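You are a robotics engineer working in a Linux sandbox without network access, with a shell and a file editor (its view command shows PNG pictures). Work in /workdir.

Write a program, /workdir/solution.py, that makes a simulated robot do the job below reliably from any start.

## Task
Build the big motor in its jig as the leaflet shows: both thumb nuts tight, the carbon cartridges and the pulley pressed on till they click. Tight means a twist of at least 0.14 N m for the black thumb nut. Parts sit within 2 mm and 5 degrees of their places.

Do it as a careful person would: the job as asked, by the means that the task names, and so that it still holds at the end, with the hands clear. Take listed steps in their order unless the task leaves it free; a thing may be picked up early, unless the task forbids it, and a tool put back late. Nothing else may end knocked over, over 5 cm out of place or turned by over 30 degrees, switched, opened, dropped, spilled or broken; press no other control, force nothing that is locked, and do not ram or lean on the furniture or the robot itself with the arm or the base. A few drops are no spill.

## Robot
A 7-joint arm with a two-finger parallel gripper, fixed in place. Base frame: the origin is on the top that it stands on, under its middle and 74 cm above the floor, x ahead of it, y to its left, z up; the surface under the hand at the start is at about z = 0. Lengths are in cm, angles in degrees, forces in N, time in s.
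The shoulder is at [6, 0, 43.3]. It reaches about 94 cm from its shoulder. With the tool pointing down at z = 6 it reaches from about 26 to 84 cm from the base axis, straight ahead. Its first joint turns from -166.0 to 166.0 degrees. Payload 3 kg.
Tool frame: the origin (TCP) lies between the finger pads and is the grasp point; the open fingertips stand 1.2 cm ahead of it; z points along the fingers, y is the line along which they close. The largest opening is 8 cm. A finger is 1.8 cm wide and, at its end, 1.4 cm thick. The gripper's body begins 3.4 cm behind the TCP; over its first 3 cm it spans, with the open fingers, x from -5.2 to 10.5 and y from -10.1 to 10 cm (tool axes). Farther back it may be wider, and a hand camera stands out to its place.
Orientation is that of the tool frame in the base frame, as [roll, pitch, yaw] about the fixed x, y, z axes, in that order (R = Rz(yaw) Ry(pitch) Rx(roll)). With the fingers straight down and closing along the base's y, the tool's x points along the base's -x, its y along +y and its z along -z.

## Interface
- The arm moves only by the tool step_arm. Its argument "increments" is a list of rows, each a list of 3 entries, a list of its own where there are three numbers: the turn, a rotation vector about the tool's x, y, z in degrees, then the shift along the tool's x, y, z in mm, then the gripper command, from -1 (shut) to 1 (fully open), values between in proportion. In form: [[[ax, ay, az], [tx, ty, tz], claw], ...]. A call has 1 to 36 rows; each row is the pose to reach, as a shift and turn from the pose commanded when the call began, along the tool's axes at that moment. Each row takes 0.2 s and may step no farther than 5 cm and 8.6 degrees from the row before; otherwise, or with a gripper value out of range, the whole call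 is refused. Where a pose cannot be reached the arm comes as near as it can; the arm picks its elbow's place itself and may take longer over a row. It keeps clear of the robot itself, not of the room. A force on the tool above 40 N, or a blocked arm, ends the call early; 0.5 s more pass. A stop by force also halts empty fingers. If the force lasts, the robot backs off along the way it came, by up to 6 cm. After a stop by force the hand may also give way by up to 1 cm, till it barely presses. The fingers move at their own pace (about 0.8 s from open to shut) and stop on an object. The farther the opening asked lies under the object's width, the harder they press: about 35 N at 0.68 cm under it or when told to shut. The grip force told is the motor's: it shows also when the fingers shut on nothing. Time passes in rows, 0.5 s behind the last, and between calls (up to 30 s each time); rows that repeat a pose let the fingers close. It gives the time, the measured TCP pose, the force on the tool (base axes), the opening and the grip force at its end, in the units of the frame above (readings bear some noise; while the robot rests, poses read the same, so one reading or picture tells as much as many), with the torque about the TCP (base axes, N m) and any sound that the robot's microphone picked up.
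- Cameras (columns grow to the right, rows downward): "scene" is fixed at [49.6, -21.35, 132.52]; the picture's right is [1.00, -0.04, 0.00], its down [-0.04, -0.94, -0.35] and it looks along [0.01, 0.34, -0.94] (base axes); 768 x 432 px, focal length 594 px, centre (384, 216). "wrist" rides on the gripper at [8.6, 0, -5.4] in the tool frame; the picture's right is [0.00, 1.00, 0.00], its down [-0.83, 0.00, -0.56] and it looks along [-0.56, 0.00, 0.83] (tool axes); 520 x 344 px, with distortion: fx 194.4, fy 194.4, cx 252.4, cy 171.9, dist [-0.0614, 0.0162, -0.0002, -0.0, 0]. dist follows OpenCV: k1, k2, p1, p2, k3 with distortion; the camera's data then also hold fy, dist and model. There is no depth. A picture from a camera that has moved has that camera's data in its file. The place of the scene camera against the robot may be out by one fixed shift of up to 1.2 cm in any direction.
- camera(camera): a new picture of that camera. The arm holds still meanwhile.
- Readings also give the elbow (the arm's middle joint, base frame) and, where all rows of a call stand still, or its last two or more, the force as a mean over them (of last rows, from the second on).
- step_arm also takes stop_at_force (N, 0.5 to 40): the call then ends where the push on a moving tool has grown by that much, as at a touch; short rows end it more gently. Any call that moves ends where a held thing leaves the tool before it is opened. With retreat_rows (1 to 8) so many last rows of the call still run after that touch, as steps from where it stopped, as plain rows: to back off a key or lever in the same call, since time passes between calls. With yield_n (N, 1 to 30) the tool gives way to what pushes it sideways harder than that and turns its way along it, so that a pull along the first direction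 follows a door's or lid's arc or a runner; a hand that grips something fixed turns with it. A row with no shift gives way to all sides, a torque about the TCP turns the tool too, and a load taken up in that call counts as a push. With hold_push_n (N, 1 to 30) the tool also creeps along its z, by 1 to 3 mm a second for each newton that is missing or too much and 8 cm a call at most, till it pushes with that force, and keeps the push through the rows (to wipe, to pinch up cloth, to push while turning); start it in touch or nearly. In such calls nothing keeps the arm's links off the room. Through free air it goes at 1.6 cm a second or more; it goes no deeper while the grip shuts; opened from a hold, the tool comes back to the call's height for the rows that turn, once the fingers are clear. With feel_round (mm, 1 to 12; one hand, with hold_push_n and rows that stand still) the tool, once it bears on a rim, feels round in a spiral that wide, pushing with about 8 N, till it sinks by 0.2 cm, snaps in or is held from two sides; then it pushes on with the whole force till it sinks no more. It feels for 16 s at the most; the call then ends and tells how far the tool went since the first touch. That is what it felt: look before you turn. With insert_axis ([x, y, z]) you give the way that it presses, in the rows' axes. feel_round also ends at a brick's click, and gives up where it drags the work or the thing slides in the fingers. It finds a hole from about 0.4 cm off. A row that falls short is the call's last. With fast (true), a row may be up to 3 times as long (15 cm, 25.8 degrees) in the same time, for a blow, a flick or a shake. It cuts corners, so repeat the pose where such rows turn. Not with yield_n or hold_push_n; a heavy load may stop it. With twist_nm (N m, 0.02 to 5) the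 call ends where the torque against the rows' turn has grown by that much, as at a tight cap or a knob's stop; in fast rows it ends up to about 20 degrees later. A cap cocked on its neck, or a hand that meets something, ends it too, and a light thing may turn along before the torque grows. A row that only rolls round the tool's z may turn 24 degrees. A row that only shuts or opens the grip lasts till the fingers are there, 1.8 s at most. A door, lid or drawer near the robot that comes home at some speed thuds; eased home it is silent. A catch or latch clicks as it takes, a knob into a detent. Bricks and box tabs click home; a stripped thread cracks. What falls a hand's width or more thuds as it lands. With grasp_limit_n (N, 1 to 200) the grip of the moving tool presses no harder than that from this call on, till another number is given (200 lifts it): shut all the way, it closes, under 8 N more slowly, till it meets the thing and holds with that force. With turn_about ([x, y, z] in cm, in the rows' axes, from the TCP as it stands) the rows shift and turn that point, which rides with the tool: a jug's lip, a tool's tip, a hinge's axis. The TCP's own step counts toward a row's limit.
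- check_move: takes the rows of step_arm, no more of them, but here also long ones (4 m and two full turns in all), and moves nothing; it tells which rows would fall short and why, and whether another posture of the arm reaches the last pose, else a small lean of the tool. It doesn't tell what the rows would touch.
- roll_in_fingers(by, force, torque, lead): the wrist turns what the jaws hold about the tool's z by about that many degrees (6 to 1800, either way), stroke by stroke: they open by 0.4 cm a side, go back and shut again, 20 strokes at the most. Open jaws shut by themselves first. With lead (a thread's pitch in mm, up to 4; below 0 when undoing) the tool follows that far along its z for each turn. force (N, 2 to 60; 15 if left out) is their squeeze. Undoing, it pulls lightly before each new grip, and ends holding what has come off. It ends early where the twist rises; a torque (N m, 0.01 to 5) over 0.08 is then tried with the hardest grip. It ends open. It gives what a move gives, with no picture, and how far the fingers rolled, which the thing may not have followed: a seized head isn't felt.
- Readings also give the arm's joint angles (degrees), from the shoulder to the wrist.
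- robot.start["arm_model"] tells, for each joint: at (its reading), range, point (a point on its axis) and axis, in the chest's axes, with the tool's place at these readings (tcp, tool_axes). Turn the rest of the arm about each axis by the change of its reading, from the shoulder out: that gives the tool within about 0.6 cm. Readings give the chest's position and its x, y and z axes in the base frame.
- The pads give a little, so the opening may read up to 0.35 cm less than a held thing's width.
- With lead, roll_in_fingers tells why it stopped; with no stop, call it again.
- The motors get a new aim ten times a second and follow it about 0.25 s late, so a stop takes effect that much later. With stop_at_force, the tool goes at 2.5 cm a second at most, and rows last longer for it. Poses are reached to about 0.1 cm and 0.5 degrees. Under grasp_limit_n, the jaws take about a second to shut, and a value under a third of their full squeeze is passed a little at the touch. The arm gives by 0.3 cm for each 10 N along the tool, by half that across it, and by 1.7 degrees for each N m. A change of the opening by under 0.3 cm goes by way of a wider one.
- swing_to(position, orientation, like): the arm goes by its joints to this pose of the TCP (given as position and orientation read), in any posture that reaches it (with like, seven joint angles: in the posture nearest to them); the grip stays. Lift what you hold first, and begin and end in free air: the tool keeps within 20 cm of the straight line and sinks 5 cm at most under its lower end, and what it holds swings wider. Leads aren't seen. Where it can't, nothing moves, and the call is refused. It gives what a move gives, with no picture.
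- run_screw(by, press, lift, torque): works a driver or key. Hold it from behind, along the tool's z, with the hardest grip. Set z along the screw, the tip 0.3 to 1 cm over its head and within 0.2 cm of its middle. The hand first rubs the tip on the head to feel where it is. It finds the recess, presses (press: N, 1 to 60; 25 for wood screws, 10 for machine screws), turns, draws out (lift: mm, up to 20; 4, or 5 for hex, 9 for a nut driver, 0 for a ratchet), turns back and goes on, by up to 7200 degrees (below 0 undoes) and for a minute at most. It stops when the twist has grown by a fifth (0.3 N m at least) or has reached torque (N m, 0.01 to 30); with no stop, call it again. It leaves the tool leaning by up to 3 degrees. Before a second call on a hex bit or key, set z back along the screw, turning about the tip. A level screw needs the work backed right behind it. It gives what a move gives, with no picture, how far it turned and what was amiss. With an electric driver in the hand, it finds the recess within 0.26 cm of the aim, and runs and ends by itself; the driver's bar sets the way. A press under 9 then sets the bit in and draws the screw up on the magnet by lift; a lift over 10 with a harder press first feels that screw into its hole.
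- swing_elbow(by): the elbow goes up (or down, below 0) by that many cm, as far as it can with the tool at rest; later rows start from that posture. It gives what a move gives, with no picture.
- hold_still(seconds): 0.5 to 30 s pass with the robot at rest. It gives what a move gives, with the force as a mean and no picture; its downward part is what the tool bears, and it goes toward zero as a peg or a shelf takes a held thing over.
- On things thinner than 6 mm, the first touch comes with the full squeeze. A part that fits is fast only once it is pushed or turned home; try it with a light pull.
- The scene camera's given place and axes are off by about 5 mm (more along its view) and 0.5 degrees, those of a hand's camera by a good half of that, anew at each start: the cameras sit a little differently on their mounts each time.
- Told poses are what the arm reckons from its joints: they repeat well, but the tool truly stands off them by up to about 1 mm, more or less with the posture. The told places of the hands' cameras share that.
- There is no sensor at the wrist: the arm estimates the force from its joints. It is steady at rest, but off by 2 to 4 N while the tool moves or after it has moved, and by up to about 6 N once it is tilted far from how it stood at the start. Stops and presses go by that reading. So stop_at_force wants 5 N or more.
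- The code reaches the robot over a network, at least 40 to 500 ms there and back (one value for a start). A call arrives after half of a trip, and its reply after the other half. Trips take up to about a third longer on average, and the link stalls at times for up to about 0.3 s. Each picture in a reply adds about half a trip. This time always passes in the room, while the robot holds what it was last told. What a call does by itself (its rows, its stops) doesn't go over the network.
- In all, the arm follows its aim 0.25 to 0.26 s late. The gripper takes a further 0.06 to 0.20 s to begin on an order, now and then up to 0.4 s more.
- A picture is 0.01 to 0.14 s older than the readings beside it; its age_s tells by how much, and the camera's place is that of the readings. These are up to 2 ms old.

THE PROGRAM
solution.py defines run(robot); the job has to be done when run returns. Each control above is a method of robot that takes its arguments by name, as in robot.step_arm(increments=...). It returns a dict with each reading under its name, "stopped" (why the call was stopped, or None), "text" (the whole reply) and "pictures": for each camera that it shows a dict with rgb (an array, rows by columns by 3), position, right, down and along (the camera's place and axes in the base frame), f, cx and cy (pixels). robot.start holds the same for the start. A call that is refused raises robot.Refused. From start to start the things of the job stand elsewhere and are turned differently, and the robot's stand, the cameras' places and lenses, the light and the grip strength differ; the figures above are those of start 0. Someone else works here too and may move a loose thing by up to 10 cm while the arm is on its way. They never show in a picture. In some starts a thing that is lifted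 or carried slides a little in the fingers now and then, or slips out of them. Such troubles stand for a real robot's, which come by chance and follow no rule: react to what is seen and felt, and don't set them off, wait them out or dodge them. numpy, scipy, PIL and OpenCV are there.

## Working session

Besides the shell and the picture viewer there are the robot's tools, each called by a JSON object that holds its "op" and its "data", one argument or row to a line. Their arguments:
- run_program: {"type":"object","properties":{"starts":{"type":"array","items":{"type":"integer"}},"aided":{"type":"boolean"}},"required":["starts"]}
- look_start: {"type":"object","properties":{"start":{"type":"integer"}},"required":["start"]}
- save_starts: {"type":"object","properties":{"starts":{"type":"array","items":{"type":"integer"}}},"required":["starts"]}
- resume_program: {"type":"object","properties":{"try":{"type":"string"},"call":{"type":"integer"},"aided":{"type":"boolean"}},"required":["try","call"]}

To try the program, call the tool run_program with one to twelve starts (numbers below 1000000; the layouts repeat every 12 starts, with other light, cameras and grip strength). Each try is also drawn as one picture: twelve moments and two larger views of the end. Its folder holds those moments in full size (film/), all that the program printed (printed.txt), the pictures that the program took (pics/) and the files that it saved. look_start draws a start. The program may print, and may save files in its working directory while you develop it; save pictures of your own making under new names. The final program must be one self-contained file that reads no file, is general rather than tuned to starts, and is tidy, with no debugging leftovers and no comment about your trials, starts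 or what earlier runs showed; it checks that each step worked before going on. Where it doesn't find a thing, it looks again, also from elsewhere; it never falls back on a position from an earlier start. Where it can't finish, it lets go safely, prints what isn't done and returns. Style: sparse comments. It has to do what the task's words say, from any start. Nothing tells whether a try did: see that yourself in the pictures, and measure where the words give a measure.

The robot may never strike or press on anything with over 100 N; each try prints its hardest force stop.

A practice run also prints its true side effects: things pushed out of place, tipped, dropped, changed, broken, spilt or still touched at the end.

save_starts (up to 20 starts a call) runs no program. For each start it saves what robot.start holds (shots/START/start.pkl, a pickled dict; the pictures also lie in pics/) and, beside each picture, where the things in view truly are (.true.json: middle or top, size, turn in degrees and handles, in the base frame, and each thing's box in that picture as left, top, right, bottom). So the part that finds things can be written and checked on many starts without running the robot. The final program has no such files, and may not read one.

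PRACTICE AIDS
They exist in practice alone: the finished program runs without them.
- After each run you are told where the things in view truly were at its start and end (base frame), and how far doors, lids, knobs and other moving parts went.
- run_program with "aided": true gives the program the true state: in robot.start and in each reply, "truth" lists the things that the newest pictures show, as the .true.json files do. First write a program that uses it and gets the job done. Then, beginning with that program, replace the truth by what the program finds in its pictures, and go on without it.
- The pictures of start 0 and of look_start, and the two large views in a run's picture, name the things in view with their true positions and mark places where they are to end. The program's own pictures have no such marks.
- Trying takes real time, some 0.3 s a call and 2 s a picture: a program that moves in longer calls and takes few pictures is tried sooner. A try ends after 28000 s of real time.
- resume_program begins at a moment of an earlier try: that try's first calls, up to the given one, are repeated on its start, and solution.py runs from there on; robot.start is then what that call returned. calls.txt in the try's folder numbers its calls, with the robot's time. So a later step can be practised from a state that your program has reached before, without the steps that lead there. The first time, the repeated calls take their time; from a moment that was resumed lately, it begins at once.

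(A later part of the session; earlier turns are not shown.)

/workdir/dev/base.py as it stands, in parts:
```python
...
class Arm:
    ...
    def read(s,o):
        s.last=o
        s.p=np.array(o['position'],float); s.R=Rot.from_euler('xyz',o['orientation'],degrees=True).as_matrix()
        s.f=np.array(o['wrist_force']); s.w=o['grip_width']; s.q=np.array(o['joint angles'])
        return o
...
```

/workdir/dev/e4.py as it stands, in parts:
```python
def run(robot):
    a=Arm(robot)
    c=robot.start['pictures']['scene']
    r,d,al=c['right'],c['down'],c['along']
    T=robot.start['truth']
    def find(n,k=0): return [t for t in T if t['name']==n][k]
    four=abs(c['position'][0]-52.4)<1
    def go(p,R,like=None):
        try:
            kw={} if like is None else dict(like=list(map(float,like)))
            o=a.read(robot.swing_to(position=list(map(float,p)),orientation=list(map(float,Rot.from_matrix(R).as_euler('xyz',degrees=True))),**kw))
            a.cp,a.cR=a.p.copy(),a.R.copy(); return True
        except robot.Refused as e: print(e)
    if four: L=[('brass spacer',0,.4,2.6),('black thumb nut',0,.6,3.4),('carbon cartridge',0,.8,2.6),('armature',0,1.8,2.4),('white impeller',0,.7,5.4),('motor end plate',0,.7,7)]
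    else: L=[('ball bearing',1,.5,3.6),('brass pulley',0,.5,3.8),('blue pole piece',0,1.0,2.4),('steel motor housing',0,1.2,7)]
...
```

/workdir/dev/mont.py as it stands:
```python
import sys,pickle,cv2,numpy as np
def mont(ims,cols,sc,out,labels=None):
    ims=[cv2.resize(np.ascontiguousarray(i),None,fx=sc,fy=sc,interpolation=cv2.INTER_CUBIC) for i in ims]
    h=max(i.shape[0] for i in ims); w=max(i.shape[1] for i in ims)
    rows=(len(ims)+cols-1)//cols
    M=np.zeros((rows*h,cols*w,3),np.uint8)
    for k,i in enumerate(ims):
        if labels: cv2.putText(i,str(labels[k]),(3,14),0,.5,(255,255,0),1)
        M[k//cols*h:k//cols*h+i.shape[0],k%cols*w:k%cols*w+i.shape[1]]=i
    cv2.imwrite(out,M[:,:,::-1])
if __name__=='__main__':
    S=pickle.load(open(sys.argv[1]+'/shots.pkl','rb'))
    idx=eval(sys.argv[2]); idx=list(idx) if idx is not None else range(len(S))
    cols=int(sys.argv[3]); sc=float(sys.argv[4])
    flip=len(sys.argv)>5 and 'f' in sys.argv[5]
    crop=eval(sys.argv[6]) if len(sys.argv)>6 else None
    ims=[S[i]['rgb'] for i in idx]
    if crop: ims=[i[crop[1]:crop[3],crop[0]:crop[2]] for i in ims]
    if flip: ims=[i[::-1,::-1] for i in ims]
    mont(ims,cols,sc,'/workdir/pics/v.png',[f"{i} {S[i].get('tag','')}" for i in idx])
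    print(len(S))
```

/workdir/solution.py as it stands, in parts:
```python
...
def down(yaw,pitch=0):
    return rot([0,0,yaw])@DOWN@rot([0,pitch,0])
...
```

View /workdir/pics/v.png

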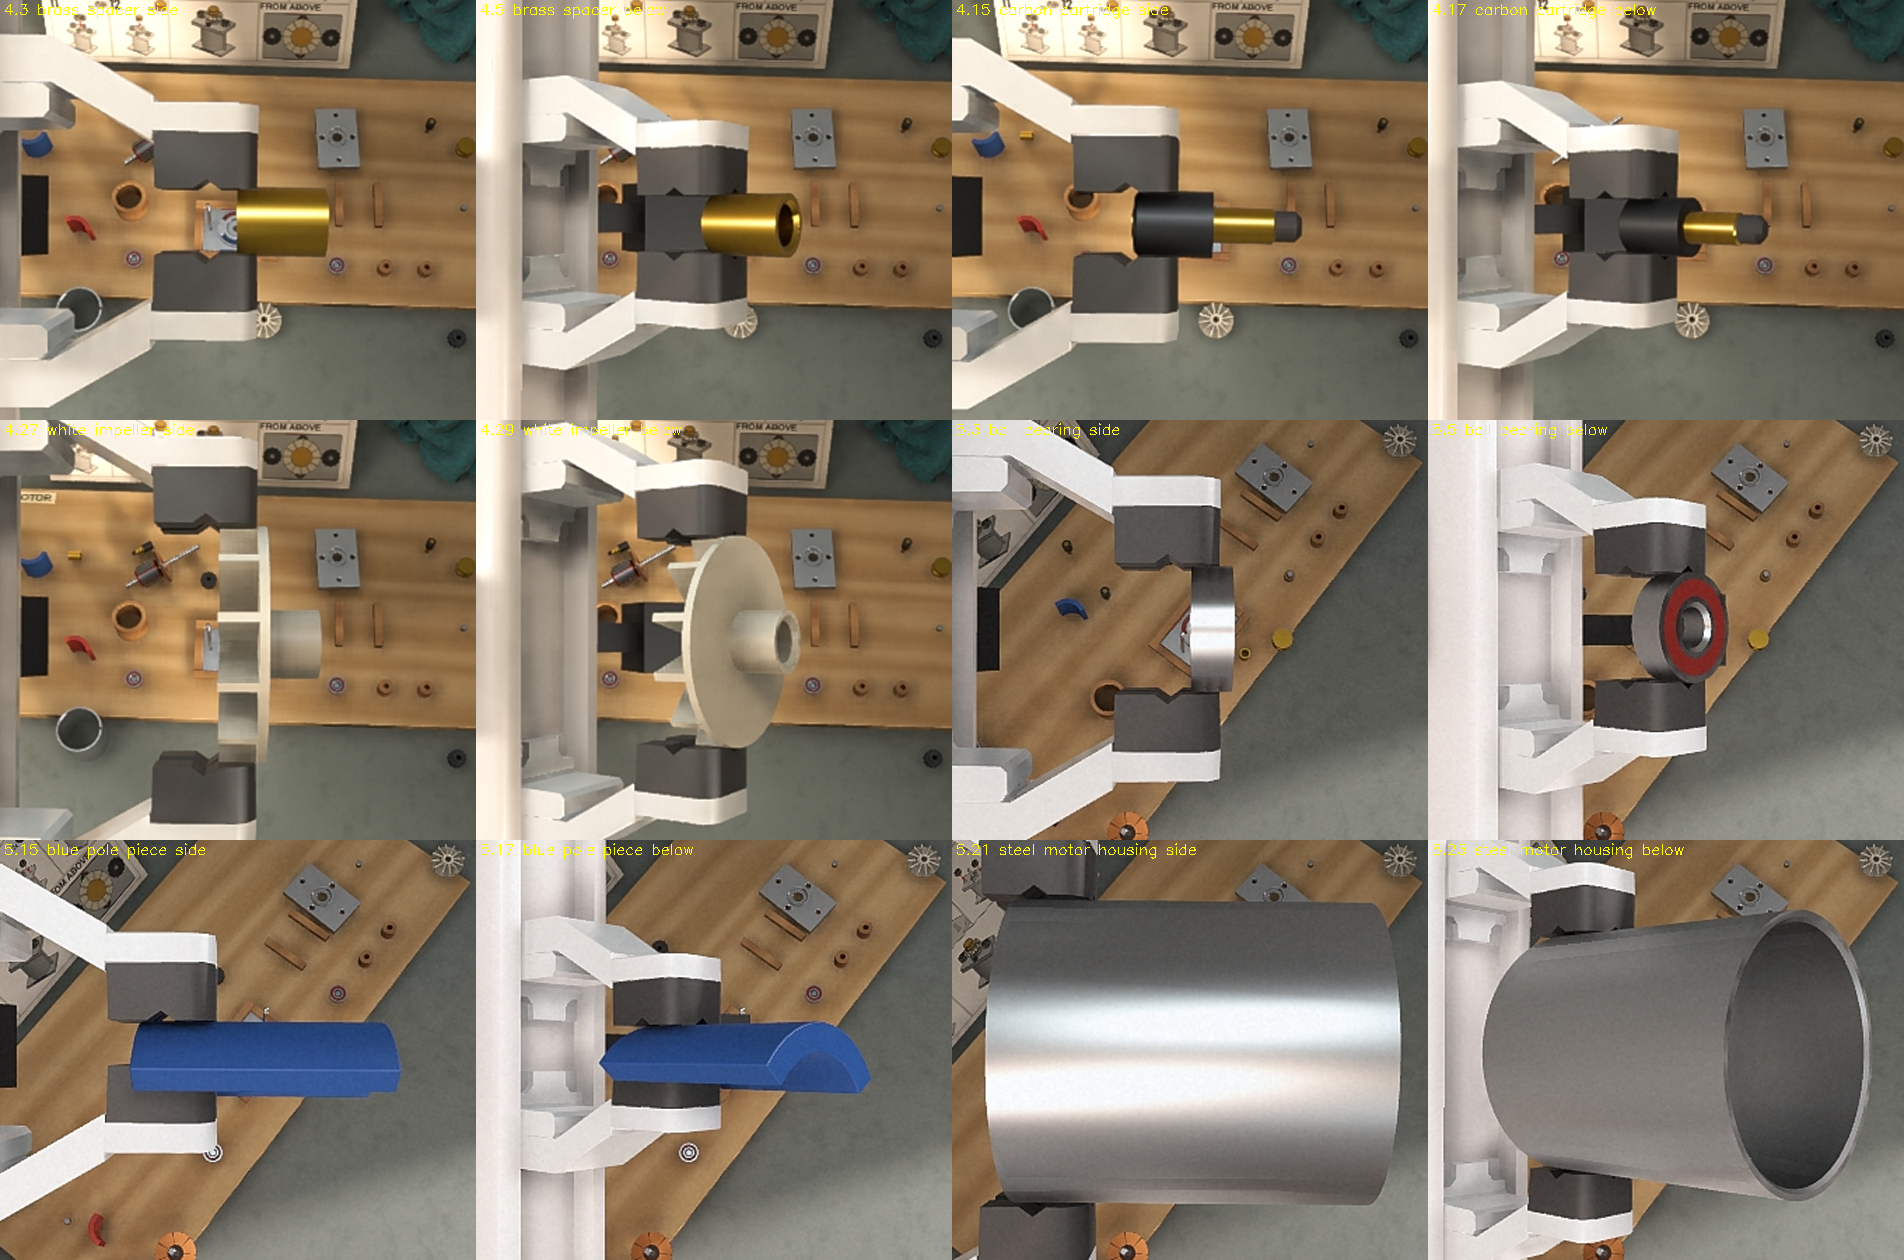

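```bash
cd /workdir
mkdir -p src; cat > src/a_geom.py <<'EOF'
import itertools

import cv2
import numpy as np
from scipy.spatial import ConvexHull
from scipy.spatial.transform import Rotation

X, Y, Z = np.eye(3)


# ---------------------------------------------------------------- geometry

def unit(v):
    v = np.asarray(v, float)
    return v / np.maximum(np.linalg.norm(v, axis=-1, keepdims=True), 1e-12)


def norm(v):
    return float(np.linalg.norm(v))


def angle(a, b):
    return float(np.degrees(np.arccos(np.clip(unit(a) @ unit(b), -1, 1))))


def wrap(a, period=360.):
    return (a + period / 2) % period - period / 2


def heading(v):
    return float(np.degrees(np.arctan2(v[1], v[0])))


def rot(v):
    return cv2.Rodrigues(np.radians(np.asarray(v, float)))[0]


def rotvec(R):
    return np.degrees(Rotation.from_matrix(R).as_rotvec())


def turn_onto(a, b):
    n = np.cross(a, b)
    if norm(n) < 1e-9:
        n = np.cross(a, X if abs(a[0]) < .9 else Y)
    return rot(unit(n) * angle(a, b))


class Pose:
    def __init__(self, p=(0, 0, 0), R=None):
        self.p = np.array(p, float)
        self.R = np.eye(3) if R is None else np.array(R, float)

    def __matmul__(self, other):
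        return Pose(self(other.p), self.R @ other.R)

    def __call__(self, points):
        return np.asarray(points, float) @ self.R.T + self.p

    def local(self, points):
        return (np.asarray(points, float) - self.p) @ self.R

    def inv(self):
        return Pose(-self.p @ self.R, self.R.T)

    def moved(self, shift):
        return Pose(self.p + shift, self.R)

    def turned(self, v, about=None):
        R, about = rot(v), self.p if about is None else about
        return Pose(about + R @ (self.p - about), R @ self.R)

    def toward(self, other, share):
        return Pose(self.p + share * (other.p - self.p), self.R @ rot(share * rotvec(self.R.T @ other.R)))

    def gap(self, other):
        return norm(self.p - other.p), norm(rotvec(self.R.T @ other.R))

    @property
    def axis(self):
        return self.R[:, 2]

    @property
    def yaw(self):
        return heading(self.R[:, 0])


def at(x=0., y=0., z=0., yaw=0.):
    return Pose((x, y, z), rot(Z * yaw))


def arc(r, a0=0., a1=360., n=24, centre=(0, 0)):
    a = np.radians(np.linspace(a0, a1, n, endpoint=abs(a1 - a0) < 360))
    return np.column_stack([np.cos(a), np.sin(a)]) * np.reshape(r, (-1, 1)) + centre


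def rectangle(dx, dy, centre=(0, 0)):
    return np.array([(-1, -1), (1, -1), (1, 1), (-1, 1)]) * (dx / 2, dy / 2) + centre


def spaced(a, b, step):
    n = max(1, int(round(norm(np.subtract(b, a)) / step)))
    return a + np.subtract(b, a) * ((np.arange(n) + .5) / n)[:, None]


def lifted(xy, z):
    return np.column_stack([xy, np.broadcast_to(z, len(xy))])


class Outline:
    """Signed distance to plane loops, kept as a table."""

    def __init__(self, loops):
        corners = np.vstack(loops)
        self.cell = max(.02, np.ptp(corners, axis=0).max() / 400)
        self.lo = corners.min(0) - 2
        self.size = np.ceil((corners.max(0) + 2 - self.lo) / self.cell).astype(int)
        inside = np.zeros(self.size[::-1], np.uint8)
        cv2.fillPoly(inside, [np.round((k - self.lo) / self.cell * 16).astype(np.int32) for k in loops], 1, shift=4)
        self.table = (cv2.distanceTransform(1 - inside, cv2.DIST_L2, 0)
                      - cv2.distanceTransform(inside, cv2.DIST_L2, 0) + inside) * self.cell

    def __call__(self, u, v):
        u, v = (u - self.lo[0]) / self.cell, (v - self.lo[1]) / self.cell
        i, j = np.clip(u, 0, self.size[0] - 1), np.clip(v, 0, self.size[1] - 1)
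        return self.table[(j + .5).astype(int), (i + .5).astype(int)] + np.hypot(u - i, v - j) * self.cell


class Lathe:
    """A turned body. The profile runs anticlockwise as (radius, height, material up to the next corner)."""

    def __init__(self, profile, centre=(0, 0)):
        self.centre = np.array([*centre, 0.])
        self.rz = np.array([k[:2] for k in profile], float)
        self.materials = [k[2] for k in profile]
        self.outline = Outline([np.where(self.rz[:, :1] == 0, self.rz - (1, 0), self.rz)])
        step = np.roll(self.rz, -1, 0) - self.rz
        self.normals = unit(step[:, ::-1] * (1, -1))
        self.spans = [(a, a + s, n, m) for a, s, n, m in zip(self.rz, step, self.normals, self.materials)
                      if max(a[0], a[0] + s[0]) > 0]

    def distance(self, P):
        return self.outline(np.hypot(P[..., 0] - self.centre[0], P[..., 1] - self.centre[1]), P[..., 2])

    def edges(self, eye, step):
        eye = eye - self.centre
        for k, (r, z) in enumerate(self.rz):
            plain = self.materials[k] == self.materials[k - 1] and self.normals[k] @ self.normals[k - 1] > .9
            if r > 0 and not plain:
                ring = arc(1, n=max(10, int(6.3 * r / step)))
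                yield lifted(r * ring, z) + self.centre, lifted(ring[:, ::-1] * (-1, 1), 0)
        for a, b, n, _ in self.spans:
            reach = np.hypot(*eye[:2]) * n[0]
            if n[0] > .3 and abs(a[0] * n[0] + (a[1] - eye[2]) * n[1]) < reach and norm(b - a) > .2:
                half = np.arccos((a[0] * n[0] + (a[1] - eye[2]) * n[1]) / reach)
                for phi in np.arctan2(eye[1], eye[0]) + half * np.array([-1, 1]):
                    a3, b3 = (np.array([r * np.cos(phi), r * np.sin(phi), z]) for r, z in (a, b))
                    P = spaced(a3, b3, step)
                    yield P + self.centre, np.tile(unit(b3 - a3), (len(P), 1))

    def surface(self, step):
        for a, b, n, material in self.spans:
            for r, z in spaced(a, b, step):
                ring = arc(1, n=max(4, int(6.3 * r / step)))
                yield lifted(r * ring, z) + self.centre, lifted(n[0] * ring, n[1]), material, norm(b - a)


class Prism:
    """An upright extrusion of an anticlockwise loop, with clockwise loops as holes."""

    def __init__(self, loop, z0, z1, material, holes=()):
        self.loops = [np.array(k, float) for k in (loop, *holes)]
        self.z0, self.z1, self.material = z0, z1, material
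        self.outline = Outline(self.loops)

    def distance(self, P):
        a, b = self.outline(P[..., 0], P[..., 1]), np.maximum(self.z0 - P[..., 2], P[..., 2] - self.z1)
        return np.where((a > 0) & (b > 0), np.hypot(a, b), np.maximum(a, b))

    def rim(self, loop, step):
        closed = np.vstack([loop, loop[:1]])
        run = np.r_[0, np.cumsum(np.linalg.norm(np.diff(closed, axis=0), axis=1))]
        s = spaced(np.zeros(1), run[-1:], min(step, run[-1] / 10))[:, 0]
        k = np.searchsorted(run, s) - 1
        along = unit(closed[k + 1] - closed[k])
        return closed[k] + along * (s - run[k])[:, None], along

    def edges(self, eye, step):
        for loop in self.loops:
            xy, along = self.rim(loop, step)
            for z in (self.z1, self.z0)[:1 + (self.z1 - self.z0 > .15)]:
                yield lifted(xy, z), lifted(along, 0)
            out = unit(np.roll(loop, -1, 0) - loop)[:, ::-1] * (1, -1)
            facing = np.sum(out * (eye[:2] - loop), 1) > 0
            marked = (np.sum(out * np.roll(out, 1, 0), 1) < .5) | (facing != np.roll(facing, 1))
            if self.z1 - self.z0 > .4 and marked.any():
                z = spaced(np.array([self.z0]), np.array([self.z1]), step)[:, 0]
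                P = lifted(np.repeat(loop[marked], len(z), 0), np.tile(z, marked.sum()))
                yield P, np.tile(Z, (len(P), 1))

    def surface(self, step):
        lo, hi = self.loops[0].min(0), self.loops[0].max(0)
        grid = np.mgrid[lo[0] + step / 3:hi[0]:step, lo[1] + step / 3:hi[1]:step].reshape(2, -1).T
        depth = -self.outline(*grid.T)
        grid = grid[depth > min(.1, depth.max() / 2)]
        for z, n in ((self.z1, Z), (self.z0, -Z)):
            yield lifted(grid, z), np.tile(n, (len(grid), 1)), self.material, 2 * depth.max()
        xy, along = self.rim(self.loops[0], step)
        for z in spaced(np.array([self.z0]), np.array([self.z1]), step)[:, 0]:
            yield lifted(xy, z), lifted(along[:, ::-1] * (1, -1), 0), self.material, self.z1 - self.z0


class Shape:
    def __init__(self, *bodies, step=.25):
        self.bodies = bodies
        patches = [k for b in bodies for k in b.surface(step)]
        P = np.vstack([k[0] for k in patches])
        N = np.vstack([k[1] for k in patches])
        bare = self.distance(P + .08 * N) > 0
        self.points, self.normals = P[bare], N[bare]
        self.materials = np.concatenate([[k[2]] * len(k[0]) for k in patches])[bare]
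        self.breadths = np.concatenate([[k[3]] * len(k[0]) for k in patches])[bare]
        corners = np.vstack([k[0] for b in bodies for k in b.edges(50 * Z, step)])
        self.hull = corners[ConvexHull(corners).vertices]
        self.middle = (corners.min(0) + corners.max(0)) / 2
        self.radius = np.linalg.norm(corners - self.middle, axis=1).max()
        self.height = corners[:, 2].max()

    def distance(self, P):
        return np.min([b.distance(P) for b in self.bodies], 0)

    def edges(self, eye, step):
        found = [k for b in self.bodies for k in b.edges(eye, step)]
        P, T = (np.vstack(k) for k in zip(*found))
        keep = (self.distance(P) > -.05) & ~self.hides(P, eye)
        return P[keep], T[keep]

    def hides(self, P, eye, slack=.035):
        ray = unit(eye - P)
        mid = np.sum((self.middle - P) * ray, 1)
        half = self.radius ** 2 - np.sum((P + mid[:, None] * ray - self.middle) ** 2, 1)
        near = (half > 0) & (mid + np.sqrt(np.abs(half)) > 0)
        hidden = np.zeros(len(P), bool)
        if near.any():
            half = np.sqrt(half[near])
            t0, t1 = np.maximum(.06, mid[near] - half), mid[near] + half
            t = t0[:, None] + (t1 - t0)[:, None] * np.linspace(0, 1, int(12 + 7 * min(self.radius, 6))) ** 1.4
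            hidden[near] = self.distance(P[near, None] + t[..., None] * ray[near, None]).min(1) < -slack
        return hidden


class Convex:
    def __init__(self, corners):
        self.corners = np.array(corners, float)
        hull = ConvexHull(self.corners)
        self.planes = np.unique(hull.equations.round(5), axis=0)
        self.faces = self.corners[hull.simplices]

    def distance(self, P):
        return (P @ self.planes[:, :3].T + self.planes[:, 3]).max(-1)

    def hides(self, P, eye, margin):
        a = P @ self.planes[:, :3].T + self.planes[:, 3] - margin
        b = self.planes[:, :3] @ eye + self.planes[:, 3] - margin
        t = a / np.where(np.abs(a - b) < 1e-9, 1e-9, a - b)
        return np.where(a > b, t, 0).max(1).clip(0) < np.where(a < b, t, 1).min(1).clip(None, 1)

    def skin(self, step):
        points = []
        for a, b, c in self.faces:
            n = int(np.ceil(max(norm(b - a), norm(c - a), norm(c - b)) / step * 1.5))
            i, j = np.array([(i, j) for i in range(n + 1) for j in range(n + 1 - i)]).T / n
            points.append(a + i[:, None] * (b - a) + j[:, None] * (c - a))
        points = np.vstack(points)
        first = np.unique(np.round(points / step), axis=0, return_index=True)[1]
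        return np.vstack([self.corners, points[first]])


def block(xs, ys, zs):
    return list(itertools.product(xs, ys, zs))
EOF
cat > src/c_view.py <<'EOF'


# ---------------------------------------------------------------- pictures and model fitting

class View:
    """A wrist picture. `mount` corrects the told camera pose; `tool` and `width` tell where the hand was."""

    def __init__(self, picture, tool, width, mount):
        axes = np.column_stack([picture[k] for k in ("right", "down", "along")])
        self.told = Pose(picture["position"], Rotation.from_matrix(axes).as_matrix())
        self.tool, self.width, self.mount = tool, width, mount
        self.focal = np.array([picture["f"], picture.get("fy", picture["f"])])
        self.centre = np.array([picture["cx"], picture["cy"]]) - .5
        self.dist = np.array(picture.get("dist", np.zeros(5)), float)
        self.rgb = picture["rgb"].astype(np.float32)
        self.smooth = cv2.GaussianBlur(self.rgb, (0, 0), .6)
        self.size = np.array(self.rgb.shape[1::-1])

    @property
    def camera(self):
        return self.told @ self.mount

    def project(self, P, camera=None):
        Q = (camera or self.camera).local(P)
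        x, y = Q[..., 0] / np.maximum(Q[..., 2], .1), Q[..., 1] / np.maximum(Q[..., 2], .1)
        k1, k2, p1, p2, k3 = self.dist
        r2 = np.minimum(x * x + y * y, 4)
        gain = 1 + r2 * (k1 + r2 * (k2 + r2 * k3))
        return np.stack([x * gain + 2 * p1 * x * y + p2 * (r2 + 2 * x * x),
                         y * gain + 2 * p2 * x * y + p1 * (r2 + 2 * y * y)], -1) * self.focal + self.centre

    def scale(self, point):
        return self.focal[0] / norm(self.camera.p - point)

    def shows(self, P, margin=.25, border=4):
        uv = self.project(P)
        seen = ((uv > border) & (uv < self.size - 1 - border)).all(1) & (self.camera.local(P)[:, 2] > 1)
        Q, eye = self.tool.local(P), self.tool.local(self.camera.p)
        seen &= ~PALM.hides(Q, eye, .3)
        for side in (1, -1):
            shift = Y * self.width / 2
            for piece in FINGER:
                seen &= ~piece.hides(Q * (1, side, 1) - shift, eye * (1, side, 1) - shift, margin)
        return seen


def sample(image, uv):
    flat = np.asarray(uv, np.float32).reshape(-1, 2)
    padded = np.vstack([flat, np.zeros((-len(flat) % 1024, 2), np.float32)]).reshape(-1, 1024, 2)
    if not len(flat):
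        return np.zeros(uv.shape[:-1] + image.shape[2:], np.float32)
    out = cv2.remap(image, padded, None, cv2.INTER_LINEAR, borderMode=cv2.BORDER_REPLICATE)
    return out.reshape((-1,) + image.shape[2:])[:len(flat)].reshape(uv.shape[:-1] + image.shape[2:])


def seen_edges(view, shape, pose, others=(), spacing=2.5, margin=.25):
    """Edge points of a shape that the view shows: in the shape's frame, in pixels, and their normals."""
    eye = view.camera.p
    P, T = shape.edges(pose.local(eye), max(.12, spacing / view.scale(pose(shape.middle))))
    W = pose(P)
    keep = view.shows(W, margin)
    for other in others:
        keep[keep] = ~other.shape.hides(other.pose.local(W[keep]), other.pose.local(eye), .02)
    P, T, W = P[keep], T[keep], W[keep]
    uv = view.project(W)
    along = unit(view.project(pose(P + .02 * T)) - uv)
    return P, uv, along[:, ::-1] * (1, -1)


def find_edges(view, uv, normal, reach):
    """Offset along each normal to the likeliest step in the picture, and how clear that step is."""
    s = np.arange(-reach - 1.5, reach + 1.51, .5)
    line = uv[:, None] + s[:, None] * normal[:, None]
    along = normal[:, None, ::-1] * (1, -1)
    colour = sum(sample(view.smooth, line + k * along) for k in (-.8, 0, .8)) / 3
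    step = np.linalg.norm(colour[:, 2:] - colour[:, :-2], axis=2)
    step /= 12 + .25 * colour.mean((1, 2))[:, None]
    s, left, mid, right = s[2:-2], step[:, :-2], step[:, 1:-1], step[:, 2:]
    merit = np.where((mid >= left) & (mid > right), mid ** .7, 0) * np.exp(-.5 * (s / (.6 * reach)) ** 2)
    k, rows = merit.argmax(1), np.arange(len(uv))
    a, b, c = left[rows, k], mid[rows, k], right[rows, k]
    offset = s[k] + .25 * np.clip((a - c) / np.minimum(a - 2 * b + c, -1e-6), -1, 1)
    return offset, np.where(merit[rows, k] > 0, np.clip((b - .06) / .3, 0, 1), 0)
EOF
cat > src/b_models.py <<'EOF'


# ---------------------------------------------------------------- the hand

FINGER = [Convex(block((-.9, .9), (0, 1.45), (-.6, 1.2))),
          Convex(block((-.95, .95), (.7, 1.5), (-.55,)) + block((-1.05, 1.05), (1.6, 2.65), (-2.3,))),
          Convex(block((-1.05, 1.05), (1., 2.65), (-2.2, -3.5)))]
PALM = Convex(block((-1.45, 1.45), (-9.2, 9.2), (-3.4,)) + block((-1.8, 1.8), (-10.1, 10.1), (-4.1,))
              + block((-2.6, 2.6), (-9.6, 9.6), (-9.6,)))
EOF
cat > dev/lib.py <<'EOF'
import glob,pickle,sys,os
for f in sorted(glob.glob('/workdir/src/*.py')):
    exec(compile(open(f).read(),f,'exec'))
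sys.path.insert(0,'/workdir/dev')
from mont import mont
def load(run,mount=None):
    S=pickle.load(open(f'/workdir/runs/{run}/shots.pkl','rb')); mount=mount or Pose()
    V=[]
    for s in S:
        v=View(s,Pose(s['p'],s['R']),s['w'],mount); v.tag=s.get('tag'); v.raw=s; V.append(v)
    return V
def overlay(v,items,half=None,sc=4,centre=None,flip=True,margin=.25,others=()):
    uvs=[seen_edges(v,sh,po,others,spacing=2.5,margin=margin)[1] for sh,po in items]
    c=v.project(items[0][1](items[0][0].middle)) if centre is None else np.array(centre)
    if half is None: half=int(items[0][0].radius*v.scale(items[0][1](items[0][0].middle))*1.2+5)
    o=np.round(c-half).astype(int)
    im=cv2.warpAffine(v.rgb,np.array([[1/sc,0,o[0]],[0,1/sc,o[1]]],float),(int(2*half*sc),)*2,flags=cv2.INTER_CUBIC|cv2.WARP_INVERSE_MAP).clip(0,255)
    im=(255*(im/255)**.75).astype(np.uint8)
    for uv,col in zip(uvs,[(0,255,0),(0,255,255),(255,0,255),(255,255,0)]*9):
        for p in uv: cv2.circle(im,tuple(np.round((p-o)*sc*16).astype(int).tolist()),16,col,-1,cv2.LINE_AA,4)
    return np.ascontiguousarray(im[::-1,::-1]) if flip else im
EOF
cat > dev/m1.py <<'EOF'
from lib import *
from scipy.optimize import least_squares
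V=load('005_start4')
def bearing(): return Shape(Lathe([(.42,.1,'s'),(.52,0,'s'),(.62,0,'r'),(.93,0,'s'),(1.1,0,'s'),(1.1,.7,'s'),(.93,.7,'r'),(.62,.7,'s'),(.52,.7,'s'),(.42,.6,'s')]))
def hole(x,y,r): return arc(r,360,0,20,(x,y))
def plate(a=3.3,b=1.85,r1=.33,r2=.35,h=1.,R=1.35,ri=1.13,zf=1.,rc=.7): 
    return Shape(Prism(rectangle(8.6,5.4),0,h,'s',[hole(a,0,r1),hole(-a,0,r1),hole(0,b,r2),hole(0,-b,r2),hole(0,0,ri+.1)]),Lathe([(rc,0,'s'),(R,0,'s'),(R,1.4,'s'),(ri,1.4,'s'),(ri,zf,'s'),(rc,zf,'s')]))
def housing(): return Shape(Lathe([(2.47,0,'s'),(2.65,0,'s'),(2.65,6,'s'),(2.47,6,'s')]))
def cart(): return Shape(Lathe([(0,0,'k'),(.15,0,'k'),(.28,.15,'k'),(.28,.5,'b'),(.32,.5,'b'),(.32,1.6,'k'),(.6,1.6,'k'),(.6,3,'k'),(.28,3,'b'),(0,3,'b')]))
def pole(Ro=2.2,Ri=1.7,a=56): return Shape(Prism(np.vstack([arc(Ro,90-a,90+a,16),arc(Ri,90+a,90-a,16)]),0,4.2,'r'))
items=[(bearing(),at(38.5,16,2.6),range(19,23)),(plate(),at(63.9,33.8,1.8,-87),range(43,47)),(housing(),at(33,8.8,0),range(51,55)),(cart(),at(52.1,33.5,1.8),range(39,43)),(pole(),at(31.8,19.7,1.8,-21)@at(0,-1.57),range(23,27))]
mount=Pose()
for it,reach in enumerate([6,5,4,3,2,2,1.5,1.5]):
    obs=[]
    for k,(sh,po,idx) in enumerate(items):
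        for i in idx:
            v=V[i]; v.mount=mount
            P,uv,n=seen_edges(v,sh,po); d,w=find_edges(v,uv,n,reach)
            obs.append((k,v,P,uv+d[:,None]*n,n,w))
    def unpack(x):
        m=mount@Pose(x[:3],rot(x[3:6]))
        return m,[items[k][1].moved([*x[6+3*k:8+3*k],0]).turned(Z*x[8+3*k]) for k in range(len(items))]
    def res(x):
        m,ps=unpack(x)
        return np.concatenate([np.sqrt(w)*np.sum((v.project(ps[k](P),v.told@m)-t)*n,1) for k,v,P,t,n,w in obs]+[x*.01])
    r=least_squares(res,np.zeros(6+3*len(items)),loss='cauchy',f_scale=max(.3,reach/4))
    mount,ps=unpack(r.x); items=[(a,p,c) for (a,b,c),p in zip(items,ps)]
    print(reach,mount.p.round(3),rotvec(mount.R).round(2),np.median(abs(r.fun)).round(3))
for a,p,c in items: print(p.p.round(2),round(p.yaw,1))
pickle.dump((mount.p,mount.R),open('/workdir/dev/mount4.pkl','wb'))
ims=[]
for sh,po,idx in items:
    for i in list(idx)[1:]:
        V[i].mount=mount; im=overlay(V[i],[(sh,po)],sc=360/2/int(sh.radius*V[i].scale(po(sh.middle))*1.2+5)); ims.append(im)
mont(ims,5,1,'/workdir/pics/v.png')
EOF
cd dev; time python3 m1.py
```

```text
6 [ 0.006  0.058 -0.003] [ 0.85 -0.17 -0.19] 1.191
5 [ 0.016 -0.117 -0.094] [ 0.56 -0.04 -0.45] 0.557
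4 [ 0.051 -0.156 -0.108] [ 0.51 -0.12 -0.35] 0.455
3 [ 0.054 -0.161 -0.105] [ 0.52 -0.11 -0.32] 0.412
2 [ 0.081 -0.155 -0.102] [ 0.56 -0.19 -0.22] 0.349
2 [ 0.079 -0.153 -0.101] [ 0.57 -0.18 -0.21] 0.342
1.5 [ 0.09  -0.152 -0.097] [ 0.57 -0.2  -0.16] 0.309
1.5 [ 0.093 -0.153 -0.096] [ 0.57 -0.21 -0.14] 0.311
[38.3  15.84  2.6 ] -19.2
[63.93 33.87  1.8 ] -87.1
[33.04  8.89  0.  ] -31.8
[52.14 33.58  1.8 ] 13.3
[31.25 18.34  1.8 ] -20.8
real	0m4.699s
user	0m7.379s
sys	0m0.513s
```

View /workdir/pics/v.png

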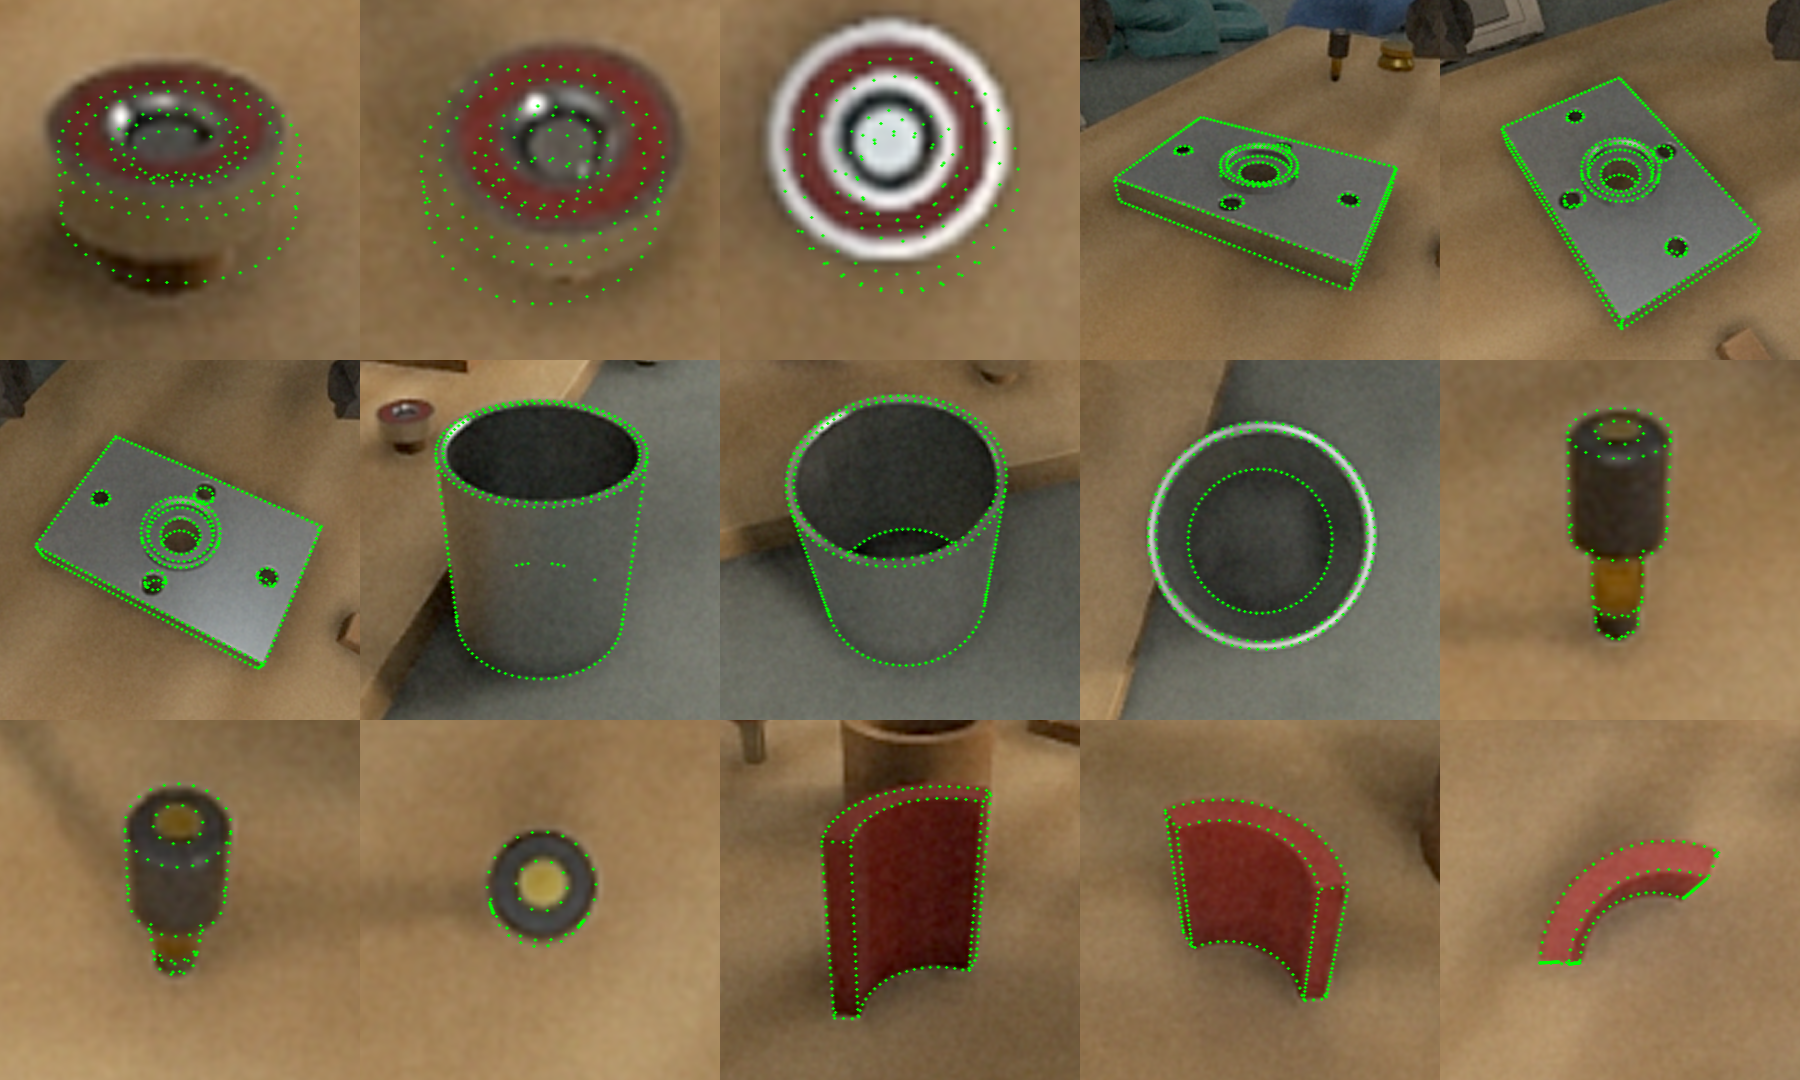

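```bash
cd /workdir/dev; cat >> lib.py <<'EOF'
def rzmap(views,pose,rs,zs,a0=0,a1=360,n=72):
    ring=arc(1,a0,a1,n); out=np.zeros((len(zs),len(rs)))
    for v in views:
        P=np.zeros((len(zs),len(rs),n,3)); P[...,:2]=rs[None,:,None,None]*ring; P[...,2]=zs[:,None,None]
        uv=v.project(pose(P)); t=unit(v.project(pose(P+.01*lifted(ring[:,::-1]*(-1,1),0)))-uv); nn=t[...,::-1]*(1,-1)
        a,b=sample(v.rgb,uv+.5*nn),sample(v.rgb,uv-.5*nn)
        out+=np.sqrt(np.linalg.norm(a-b,axis=-1)/(12+.25*(a+b).mean(-1)/2)).mean(-1)
    return out/len(views)
def peaks(M,rs,zs,k=10):
    from scipy.ndimage import maximum_filter
    m=(M==maximum_filter(M,7)); idx=np.argwhere(m); idx=idx[np.argsort(-M[m])][:k]
    return [(round(rs[j],2),round(zs[i],2),round(M[i,j],2)) for i,j in idx]
EOF
cat > m2.py <<'EOF'
from lib import *
mount=Pose(*pickle.load(open('mount4.pkl','rb')))
V=load('005_start4',mount); V0=load('004_start4',mount)
def centre(views,c,rs,zs):
    best=max(((np.sort(rzmap(views,at(c[0]+dx,c[1]+dy),rs,zs,n=36).max(0))[-4:].sum(),dx,dy) for dx in np.arange(-.15,.16,.05) for dy in np.arange(-.15,.16,.05)))
    return at(c[0]+best[1],c[1]+best[2])
for name,views,c,rr,zz in [('bell',V[15:19]+V0[9:15],(51,20.5),(.2,2.8),(1.6,3.8)),('arm',V[27:31],(37.6,30.5),(.2,2.5),(1.6,13)),('plate',V[43:47],(63.93,33.87),(.4,1.6),(1.7,3.4)),('bear',V[19:23],(38.5,16),(.2,1.3),(1.7,3.5)),('nut',V[35:39],(47.1,29.9),(.15,1.2),(1.7,3.4)),('nutU',V[56:59],(78.4,7.9),(.15,1.2),(-.1,1.6)),('spacer',[V[31],V[33],V[34]],(45.3,34.5),(.2,.8),(1.7,3.6)),('imp',V[47:51],(54.7,9.2),(.2,2.4),(0,2))]:
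    po=centre(views,c,np.arange(*rr,.05),np.arange(*zz,.1))
    rs,zs=np.arange(*rr,.02),np.arange(*zz,.04)
    M=rzmap(views,po,rs,zs); print(name,po.p,[tuple(map(float,p)) for p in peaks(M,rs,zs,12)])
EOF
time python3 m2.py
```

```text
bell [51.05 20.6   0.  ] [(0.42, 2.88, 1.67), (2.22, 3.12, 1.22), (1.62, 3.32, 1.18), (0.4, 1.76, 1.06), (0.38, 3.76, 1.04), (1.1, 3.16, 1.04), (1.28, 2.8, 1.02), (1.24, 3.08, 1.01), (1.24, 3.28, 1.0), (1.74, 2.24, 0.94), (2.26, 2.6, 0.93), (2.32, 2.32, 0.92)]
arm [37.65 30.6   0.  ] [(2.26, 7.48, 1.13), (0.88, 7.52, 1.07), (0.28, 12.76, 1.0), (0.4, 12.64, 0.99), (1.5, 4.08, 0.8), (0.42, 12.12, 0.79), (0.84, 8.4, 0.77), (0.42, 11.92, 0.77), (0.42, 7.68, 0.76), (0.42, 8.08, 0.75), (0.32, 7.4, 0.72), (0.68, 2.28, 0.72)]
plate [63.93 33.87  0.  ] [(0.66, 2.82, 1.28), (1.16, 3.06, 0.99), (1.24, 3.26, 0.91), (0.98, 3.3, 0.81), (1.32, 2.78, 0.81), (1.44, 2.98, 0.72), (0.9, 2.42, 0.69), (0.44, 2.14, 0.67), (0.4, 3.34, 0.66), (0.62, 1.98, 0.64), (1.02, 2.22, 0.64), (0.82, 1.82, 0.59)]
bear [38.55 16.1   0.  ] [(0.44, 3.18, 1.37), (0.34, 3.26, 1.36), (0.32, 3.1, 1.33), (0.46, 3.42, 1.24), (1.12, 3.3, 1.16), (0.62, 3.26, 1.14), (0.94, 3.46, 1.1), (0.66, 2.86, 1.09), (0.94, 3.06, 0.97), (0.98, 2.42, 0.95), (0.44, 2.02, 0.89), (0.34, 2.42, 0.88)]
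nut [47.15 30.    0.  ] [(0.27, 3.22, 1.32), (1.07, 3.22, 1.12), (1.13, 2.38, 0.87), (0.27, 2.62, 0.68), (0.27, 2.06, 0.54), (0.21, 1.82, 0.53), (0.53, 2.82, 0.47), (0.67, 2.62, 0.47), (0.81, 2.5, 0.45), (0.79, 2.86, 0.4), (0.57, 3.38, 0.39)]
nutU [78.4  8.   0. ] [(0.27, 1.3, 1.08), (1.09, 0.06, 0.86), (0.39, 1.46, 0.85), (0.67, 1.42, 0.78), (1.07, 1.02, 0.78), (1.15, 0.46, 0.72), (0.45, 0.9, 0.7), (0.19, 0.66, 0.63), (0.15, 0.22, 0.62), (0.29, 0.46, 0.58), (0.91, 0.46, 0.53), (0.79, 0.26, 0.49)]
spacer [45.35 34.6   0.  ] [(0.44, 3.3, 1.47), (0.62, 3.38, 1.02), (0.64, 1.9, 1.01), (0.62, 2.98, 0.92), (0.42, 2.22, 0.88), (0.2, 2.54, 0.64)]
imp [54.75  9.35  0.  ] [(0.38, 1.8, 1.79), (0.72, 1.8, 1.12), (2.14, 1.04, 1.04), (0.34, 1.24, 1.01), (0.24, 0.4, 1.0), (0.3, 0.88, 0.99), (0.62, 0.32, 0.8), (0.72, 1.32, 0.79), (0.64, 0.0, 0.76), (0.84, 0.76, 0.75), (1.86, 0.36, 0.74), (1.68, 0.04, 0.73)]
real	0m18.051s
user	0m16.715s
sys	0m1.747s
```

```bash
cd /workdir; cat > src/e_arm.py <<'EOF'


# ---------------------------------------------------------------- the arm

DOWN = np.diag([-1., 1., -1.])


def pointing(yaw, pitch=0., roll=0.):
    """Tool axes, fingers down. The camera looks toward `yaw`; a positive pitch raises the camera's side."""
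    return rot(Z * yaw) @ DOWN @ rot(Y * pitch) @ rot(X * roll)


def floats(v):
    return [float(k) for k in v]


class Trouble(Exception):
    pass


class Kinematics:
    REST = np.array([0., 10., 0., 110., 0., 60., -45.])

    def __init__(self, start):
        model, chest = start["arm_model"], np.array(start["chest position"])
        self.zero, self.range = np.array(model["at"]), np.array(model["range"])
        self.points, self.axes = np.array(model["point"]) + chest, unit(model["axis"])
        self.tool = Pose(model["tcp"] + chest, Rotation.from_euler("xyz", start["orientation"], True).as_matrix())
        self.shoulder = self.points[0]

    def forward(self, q):
        R, p, points, axes = np.eye(3), np.zeros(3), np.zeros((7, 3)), np.zeros((7, 3))
        for k in range(7):
            points[k], axes[k] = R @ self.points[k] + p, R @ self.axes[k]
            turn = rot(axes[k] * (q[k] - self.zero[k]))
            R, p = turn @ R, points[k] + turn @ (p - points[k])
        return Pose(p, R) @ self.tool, points, axes

    def azimuth(self, p):
        return heading(p - self.shoulder)

    def twist(self, pose):
        """The tool's turn about its own axis, counted from the arm's direction, within the last joint's span."""
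        level = turn_onto(pose.axis, -Z) @ pose.R
        return wrap(heading(-level[:, 0]) - self.azimuth(pose.p) - 45) + 45

    def solve(self, goal, seed=None, margin=5.):
        q = self.REST + [self.azimuth(goal.p), 0, 0, 0, 0, 0, 45 - self.twist(goal)] if seed is None else seed.copy()
        lo, hi = self.range[:, 0] + margin, self.range[:, 1] - margin
        lo[3] = 29.
        for k in range(30):
            q = np.clip(q, lo, hi)
            pose, points, axes = self.forward(q)
            error = np.r_[goal.p - pose.p, 20 * np.radians(rotvec(goal.R @ pose.R.T))]
            if norm(error) < .1:
                return q
            J = np.vstack([np.cross(axes, pose.p - points).T, 20 * axes.T]) * (1, 1, .5, 1, 1, 1, 1)
            for _ in range(2):
                step = J.T @ np.linalg.solve(J @ J.T + (1 + .5 * norm(error)) * np.eye(6), error)
                J = J * ~(((q <= lo) & (step < 0)) | ((q >= hi) & (step > 0)))
            step = np.degrees(step) * (1, 1, .5, 1, 1, 1, 1)
            if np.abs(step).max() < .02:
                break
            q = q + step * min(1, 25 / np.abs(step).max())
        return None


class Arm:
    def __init__(self, robot):
        self.robot, self.kinematics, self.mount = robot, Kinematics(robot.start), Pose()
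        self.read(robot.start)
        self.aim, self.opening, self.squeeze = self.tool, self.width, 15.
        told = View(robot.start["pictures"]["wrist"], self.tool, self.width, self.mount).told
        self.lens = self.tool.inv() @ told

    def read(self, reply):
        self.reply = reply
        self.tool = Pose(reply["position"], Rotation.from_euler("xyz", reply["orientation"], True).as_matrix())
        self.width, self.force = reply["grip_width"], np.array(reply["wrist_force"])
        self.joints = np.array(reply["joint angles"])
        return reply

    def row(self, pose):
        step = self.aim.inv() @ pose
        return [floats(rotvec(step.R)), floats(step.p * 10), float(np.clip(self.opening / 4 - 1, -1, 1))]

    def follow(self, poses, step=4., turn=8., hold=0, **options):
        """Go through the poses in rows; tells why the arm stopped short, or None."""
        path, last = [], self.aim
        for pose in poses:
            far, round_ = last.gap(pose)
            n = max(1, int(np.ceil(max(far / step, round_ / turn) - 1e-6)))
            path += [last.toward(pose, (k + 1) / n) for k in range(n)]
            last = pose
        path += [last] * hold
        for k in range(0, len(path), 36):
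            rows, begin = path[k:k + 36], self.aim
            reply = self.read(self.robot.step_arm(increments=[self.row(p) for p in rows],
                                                  grasp_limit_n=self.squeeze, **options))
            self.aim = rows[-1]
            if "row's line" in (reply["stopped"] or "") and len(poses) == 1 and begin.gap(rows[-1])[0] > 1e-3:
                way = rows[-1].p - begin.p
                self.aim = begin.toward(rows[-1], (self.tool.p - begin.p) @ way / (way @ way))
            elif reply["stopped"] or "commanded pose" in reply["text"] or "hold_push_n" in options:
                self.aim = self.tool
            if reply["stopped"]:
                return reply["stopped"]
        return None

    def go(self, pose, **options):
        return self.follow([pose], **options)

    def shift(self, by, **options):
        return self.go(self.aim.moved(by), **options)

    def trim(self, goal, within=.03):
        """Correct what the servos leave over, in free air."""
        for _ in range(4):
            far, round_ = self.tool.gap(goal)
            if far < within and round_ < 6 * within:
                break
            self.go(Pose(self.aim.p + goal.p - self.tool.p, goal.R @ self.tool.R.T @ self.aim.R), step=1, hold=1)

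    def fingers(self, opening, squeeze=None):
        self.opening, self.squeeze = opening, squeeze or self.squeeze
        self.go(self.aim, hold=0 if opening else 2)

    def look(self):
        picture = self.robot.camera(camera="wrist")["pictures"]["wrist"]
        return View(picture, self.tool, self.width, self.mount)
EOF
cat > dev/devhead.py <<'EOF'


import pickle
SHOTS = []
def keep(v, tag='', **kw):
    c = v.told
    SHOTS.append(dict(rgb=v.rgb.astype(np.uint8), position=c.p, right=c.R[:, 0], down=c.R[:, 1], along=c.R[:, 2], f=v.focal[0], fy=v.focal[1],
                      cx=v.centre[0] + .5, cy=v.centre[1] + .5, dist=v.dist, p=v.tool.p, R=v.tool.R, w=v.width, tag=tag, mount=(v.mount.p, v.mount.R), **kw))
    return v
def dump():
    pickle.dump(SHOTS, open('shots.pkl', 'wb'))
def aim_cam(arm, target, dist, yaw, pitch=0):
    R = pointing(yaw, pitch)
    return Pose(np.array(target) - R @ (arm.lens.p + dist * arm.lens.axis), R)
def glide(arm, goal, z=20, **kw):
    k = arm.kinematics
    a = Pose([*arm.aim.p[:2], max(z, arm.aim.p[2])], arm.aim.R); b = Pose([*goal.p[:2], max(z, goal.p[2])], goal.R)
    mid = Pose((a.p + b.p) / 2); mid.R = pointing(k.azimuth(mid.p) + (k.twist(a) + k.twist(b)) / 2)
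    path = [a] + ([mid] if a.gap(b)[1] > 90 else []) + [b, goal]
    r = arm.follow(path, **kw)
    if r or arm.tool.gap(goal)[0] > .3: print('GLIDE', r, arm.tool.gap(goal), arm.reply['text'][:200])
    return r
EOF
cat > dev/e5.py <<'EOF'
def run(robot):
    try: go(robot)
    finally: dump()
def go(robot):
    a=Arm(robot); K=a.kinematics
    J=np.array([51,20.5,0.])
    glide(a,Pose([55,20,25],pointing(0)))
    far=Pose([92,20,10],pointing(0))
    print(robot.check_move(increments=[a.row(Pose([70,20,20],pointing(0)))])); 
    print(robot.check_move(increments=[a.row(Pose([70,20,20],pointing(0))),a.row(far),a.row(Pose([70,20,20],pointing(0)))]))
    print(robot.check_move(increments=[a.row(Pose([55,20,25],pointing(-140)))]))
    a.go(Pose([95,20,25],pointing(0))); print(a.reply['text'])
    a.go(Pose([70,20,25],pointing(0))); print(a.reply['text'])
    a.aim=a.tool
    # reach limits
    for pitch in (0,-10,-20,-30,-40,-50):
        out=[]
        for r in (76,78,80,81,82,83,84,85,86):
            g=Pose(K.shoulder*[1,1,0]+[r*np.cos(.3),r*np.sin(.3),3.5],pointing(17,pitch))
            t=robot.check_move(increments=[a.row(g)])['text']; q=K.solve(g)
            out.append((r,t[:12],None if q is None else int(q[3])))
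        print(pitch,out)
    g=Pose([55,20,20],pointing(0)); glide(a,g); print('err',a.tool.p-g.p,a.tool.gap(g), K.forward(a.joints)[0].gap(a.tool))
    for d in ([.05,0,0],[0,.03,0],[0,0,-.04],[-.1,.1,0]):
        g=g.moved(d); a.go(g,hold=1); print('small',(a.tool.p-g.p).round(2),end=' '); a.trim(g,.015); print((a.tool.p-g.p).round(2),a.tool.gap(g))
    a.fingers(3); print(a.reply['text'][:140])
    for psi in (0,25,32,38,44,50,90,-38):
        g=Pose(J+[0,0,13],pointing(psi)); glide(a,g,z=13); a.go(g.moved([0,0,-3.6]),stop_at_force=6,step=.5)
        r=a.go(g.moved([0,0,-8.6]),step=.2,stop_at_force=6); print(psi,a.tool.p,a.force,r and r[:30],a.reply['ft_torque'])
        keep(a.look(),f'psi{psi}')
        a.go(g,step=2)
    a.fingers(8)
    for yaw,pitch,d in ((90,0,15.5),(90,20,15),(90,34,15),(90,-15,17),(50,10,16),(130,10,16),(0,10,17),(180,10,17),(-70,20,16)):
        g=aim_cam(a,J+[0,0,3],d,yaw,pitch); g.p[2]=max(g.p[2],8 if abs(yaw-90)<1 else 9); glide(a,g,z=15,hold=1,stop_at_force=15); keep(a.look(),'bell')
    a.shift([0,0,10])
EOF
cat > dev/mk.sh <<'EOF'
#!/bin/bash
cd /workdir; cat src/*.py dev/devhead.py "$@" > solution.py; python3 -m py_compile solution.py && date
EOF
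chmod +x dev/mk.sh; dev/mk.sh dev/e5.py
```

```text
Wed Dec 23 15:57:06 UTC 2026
```

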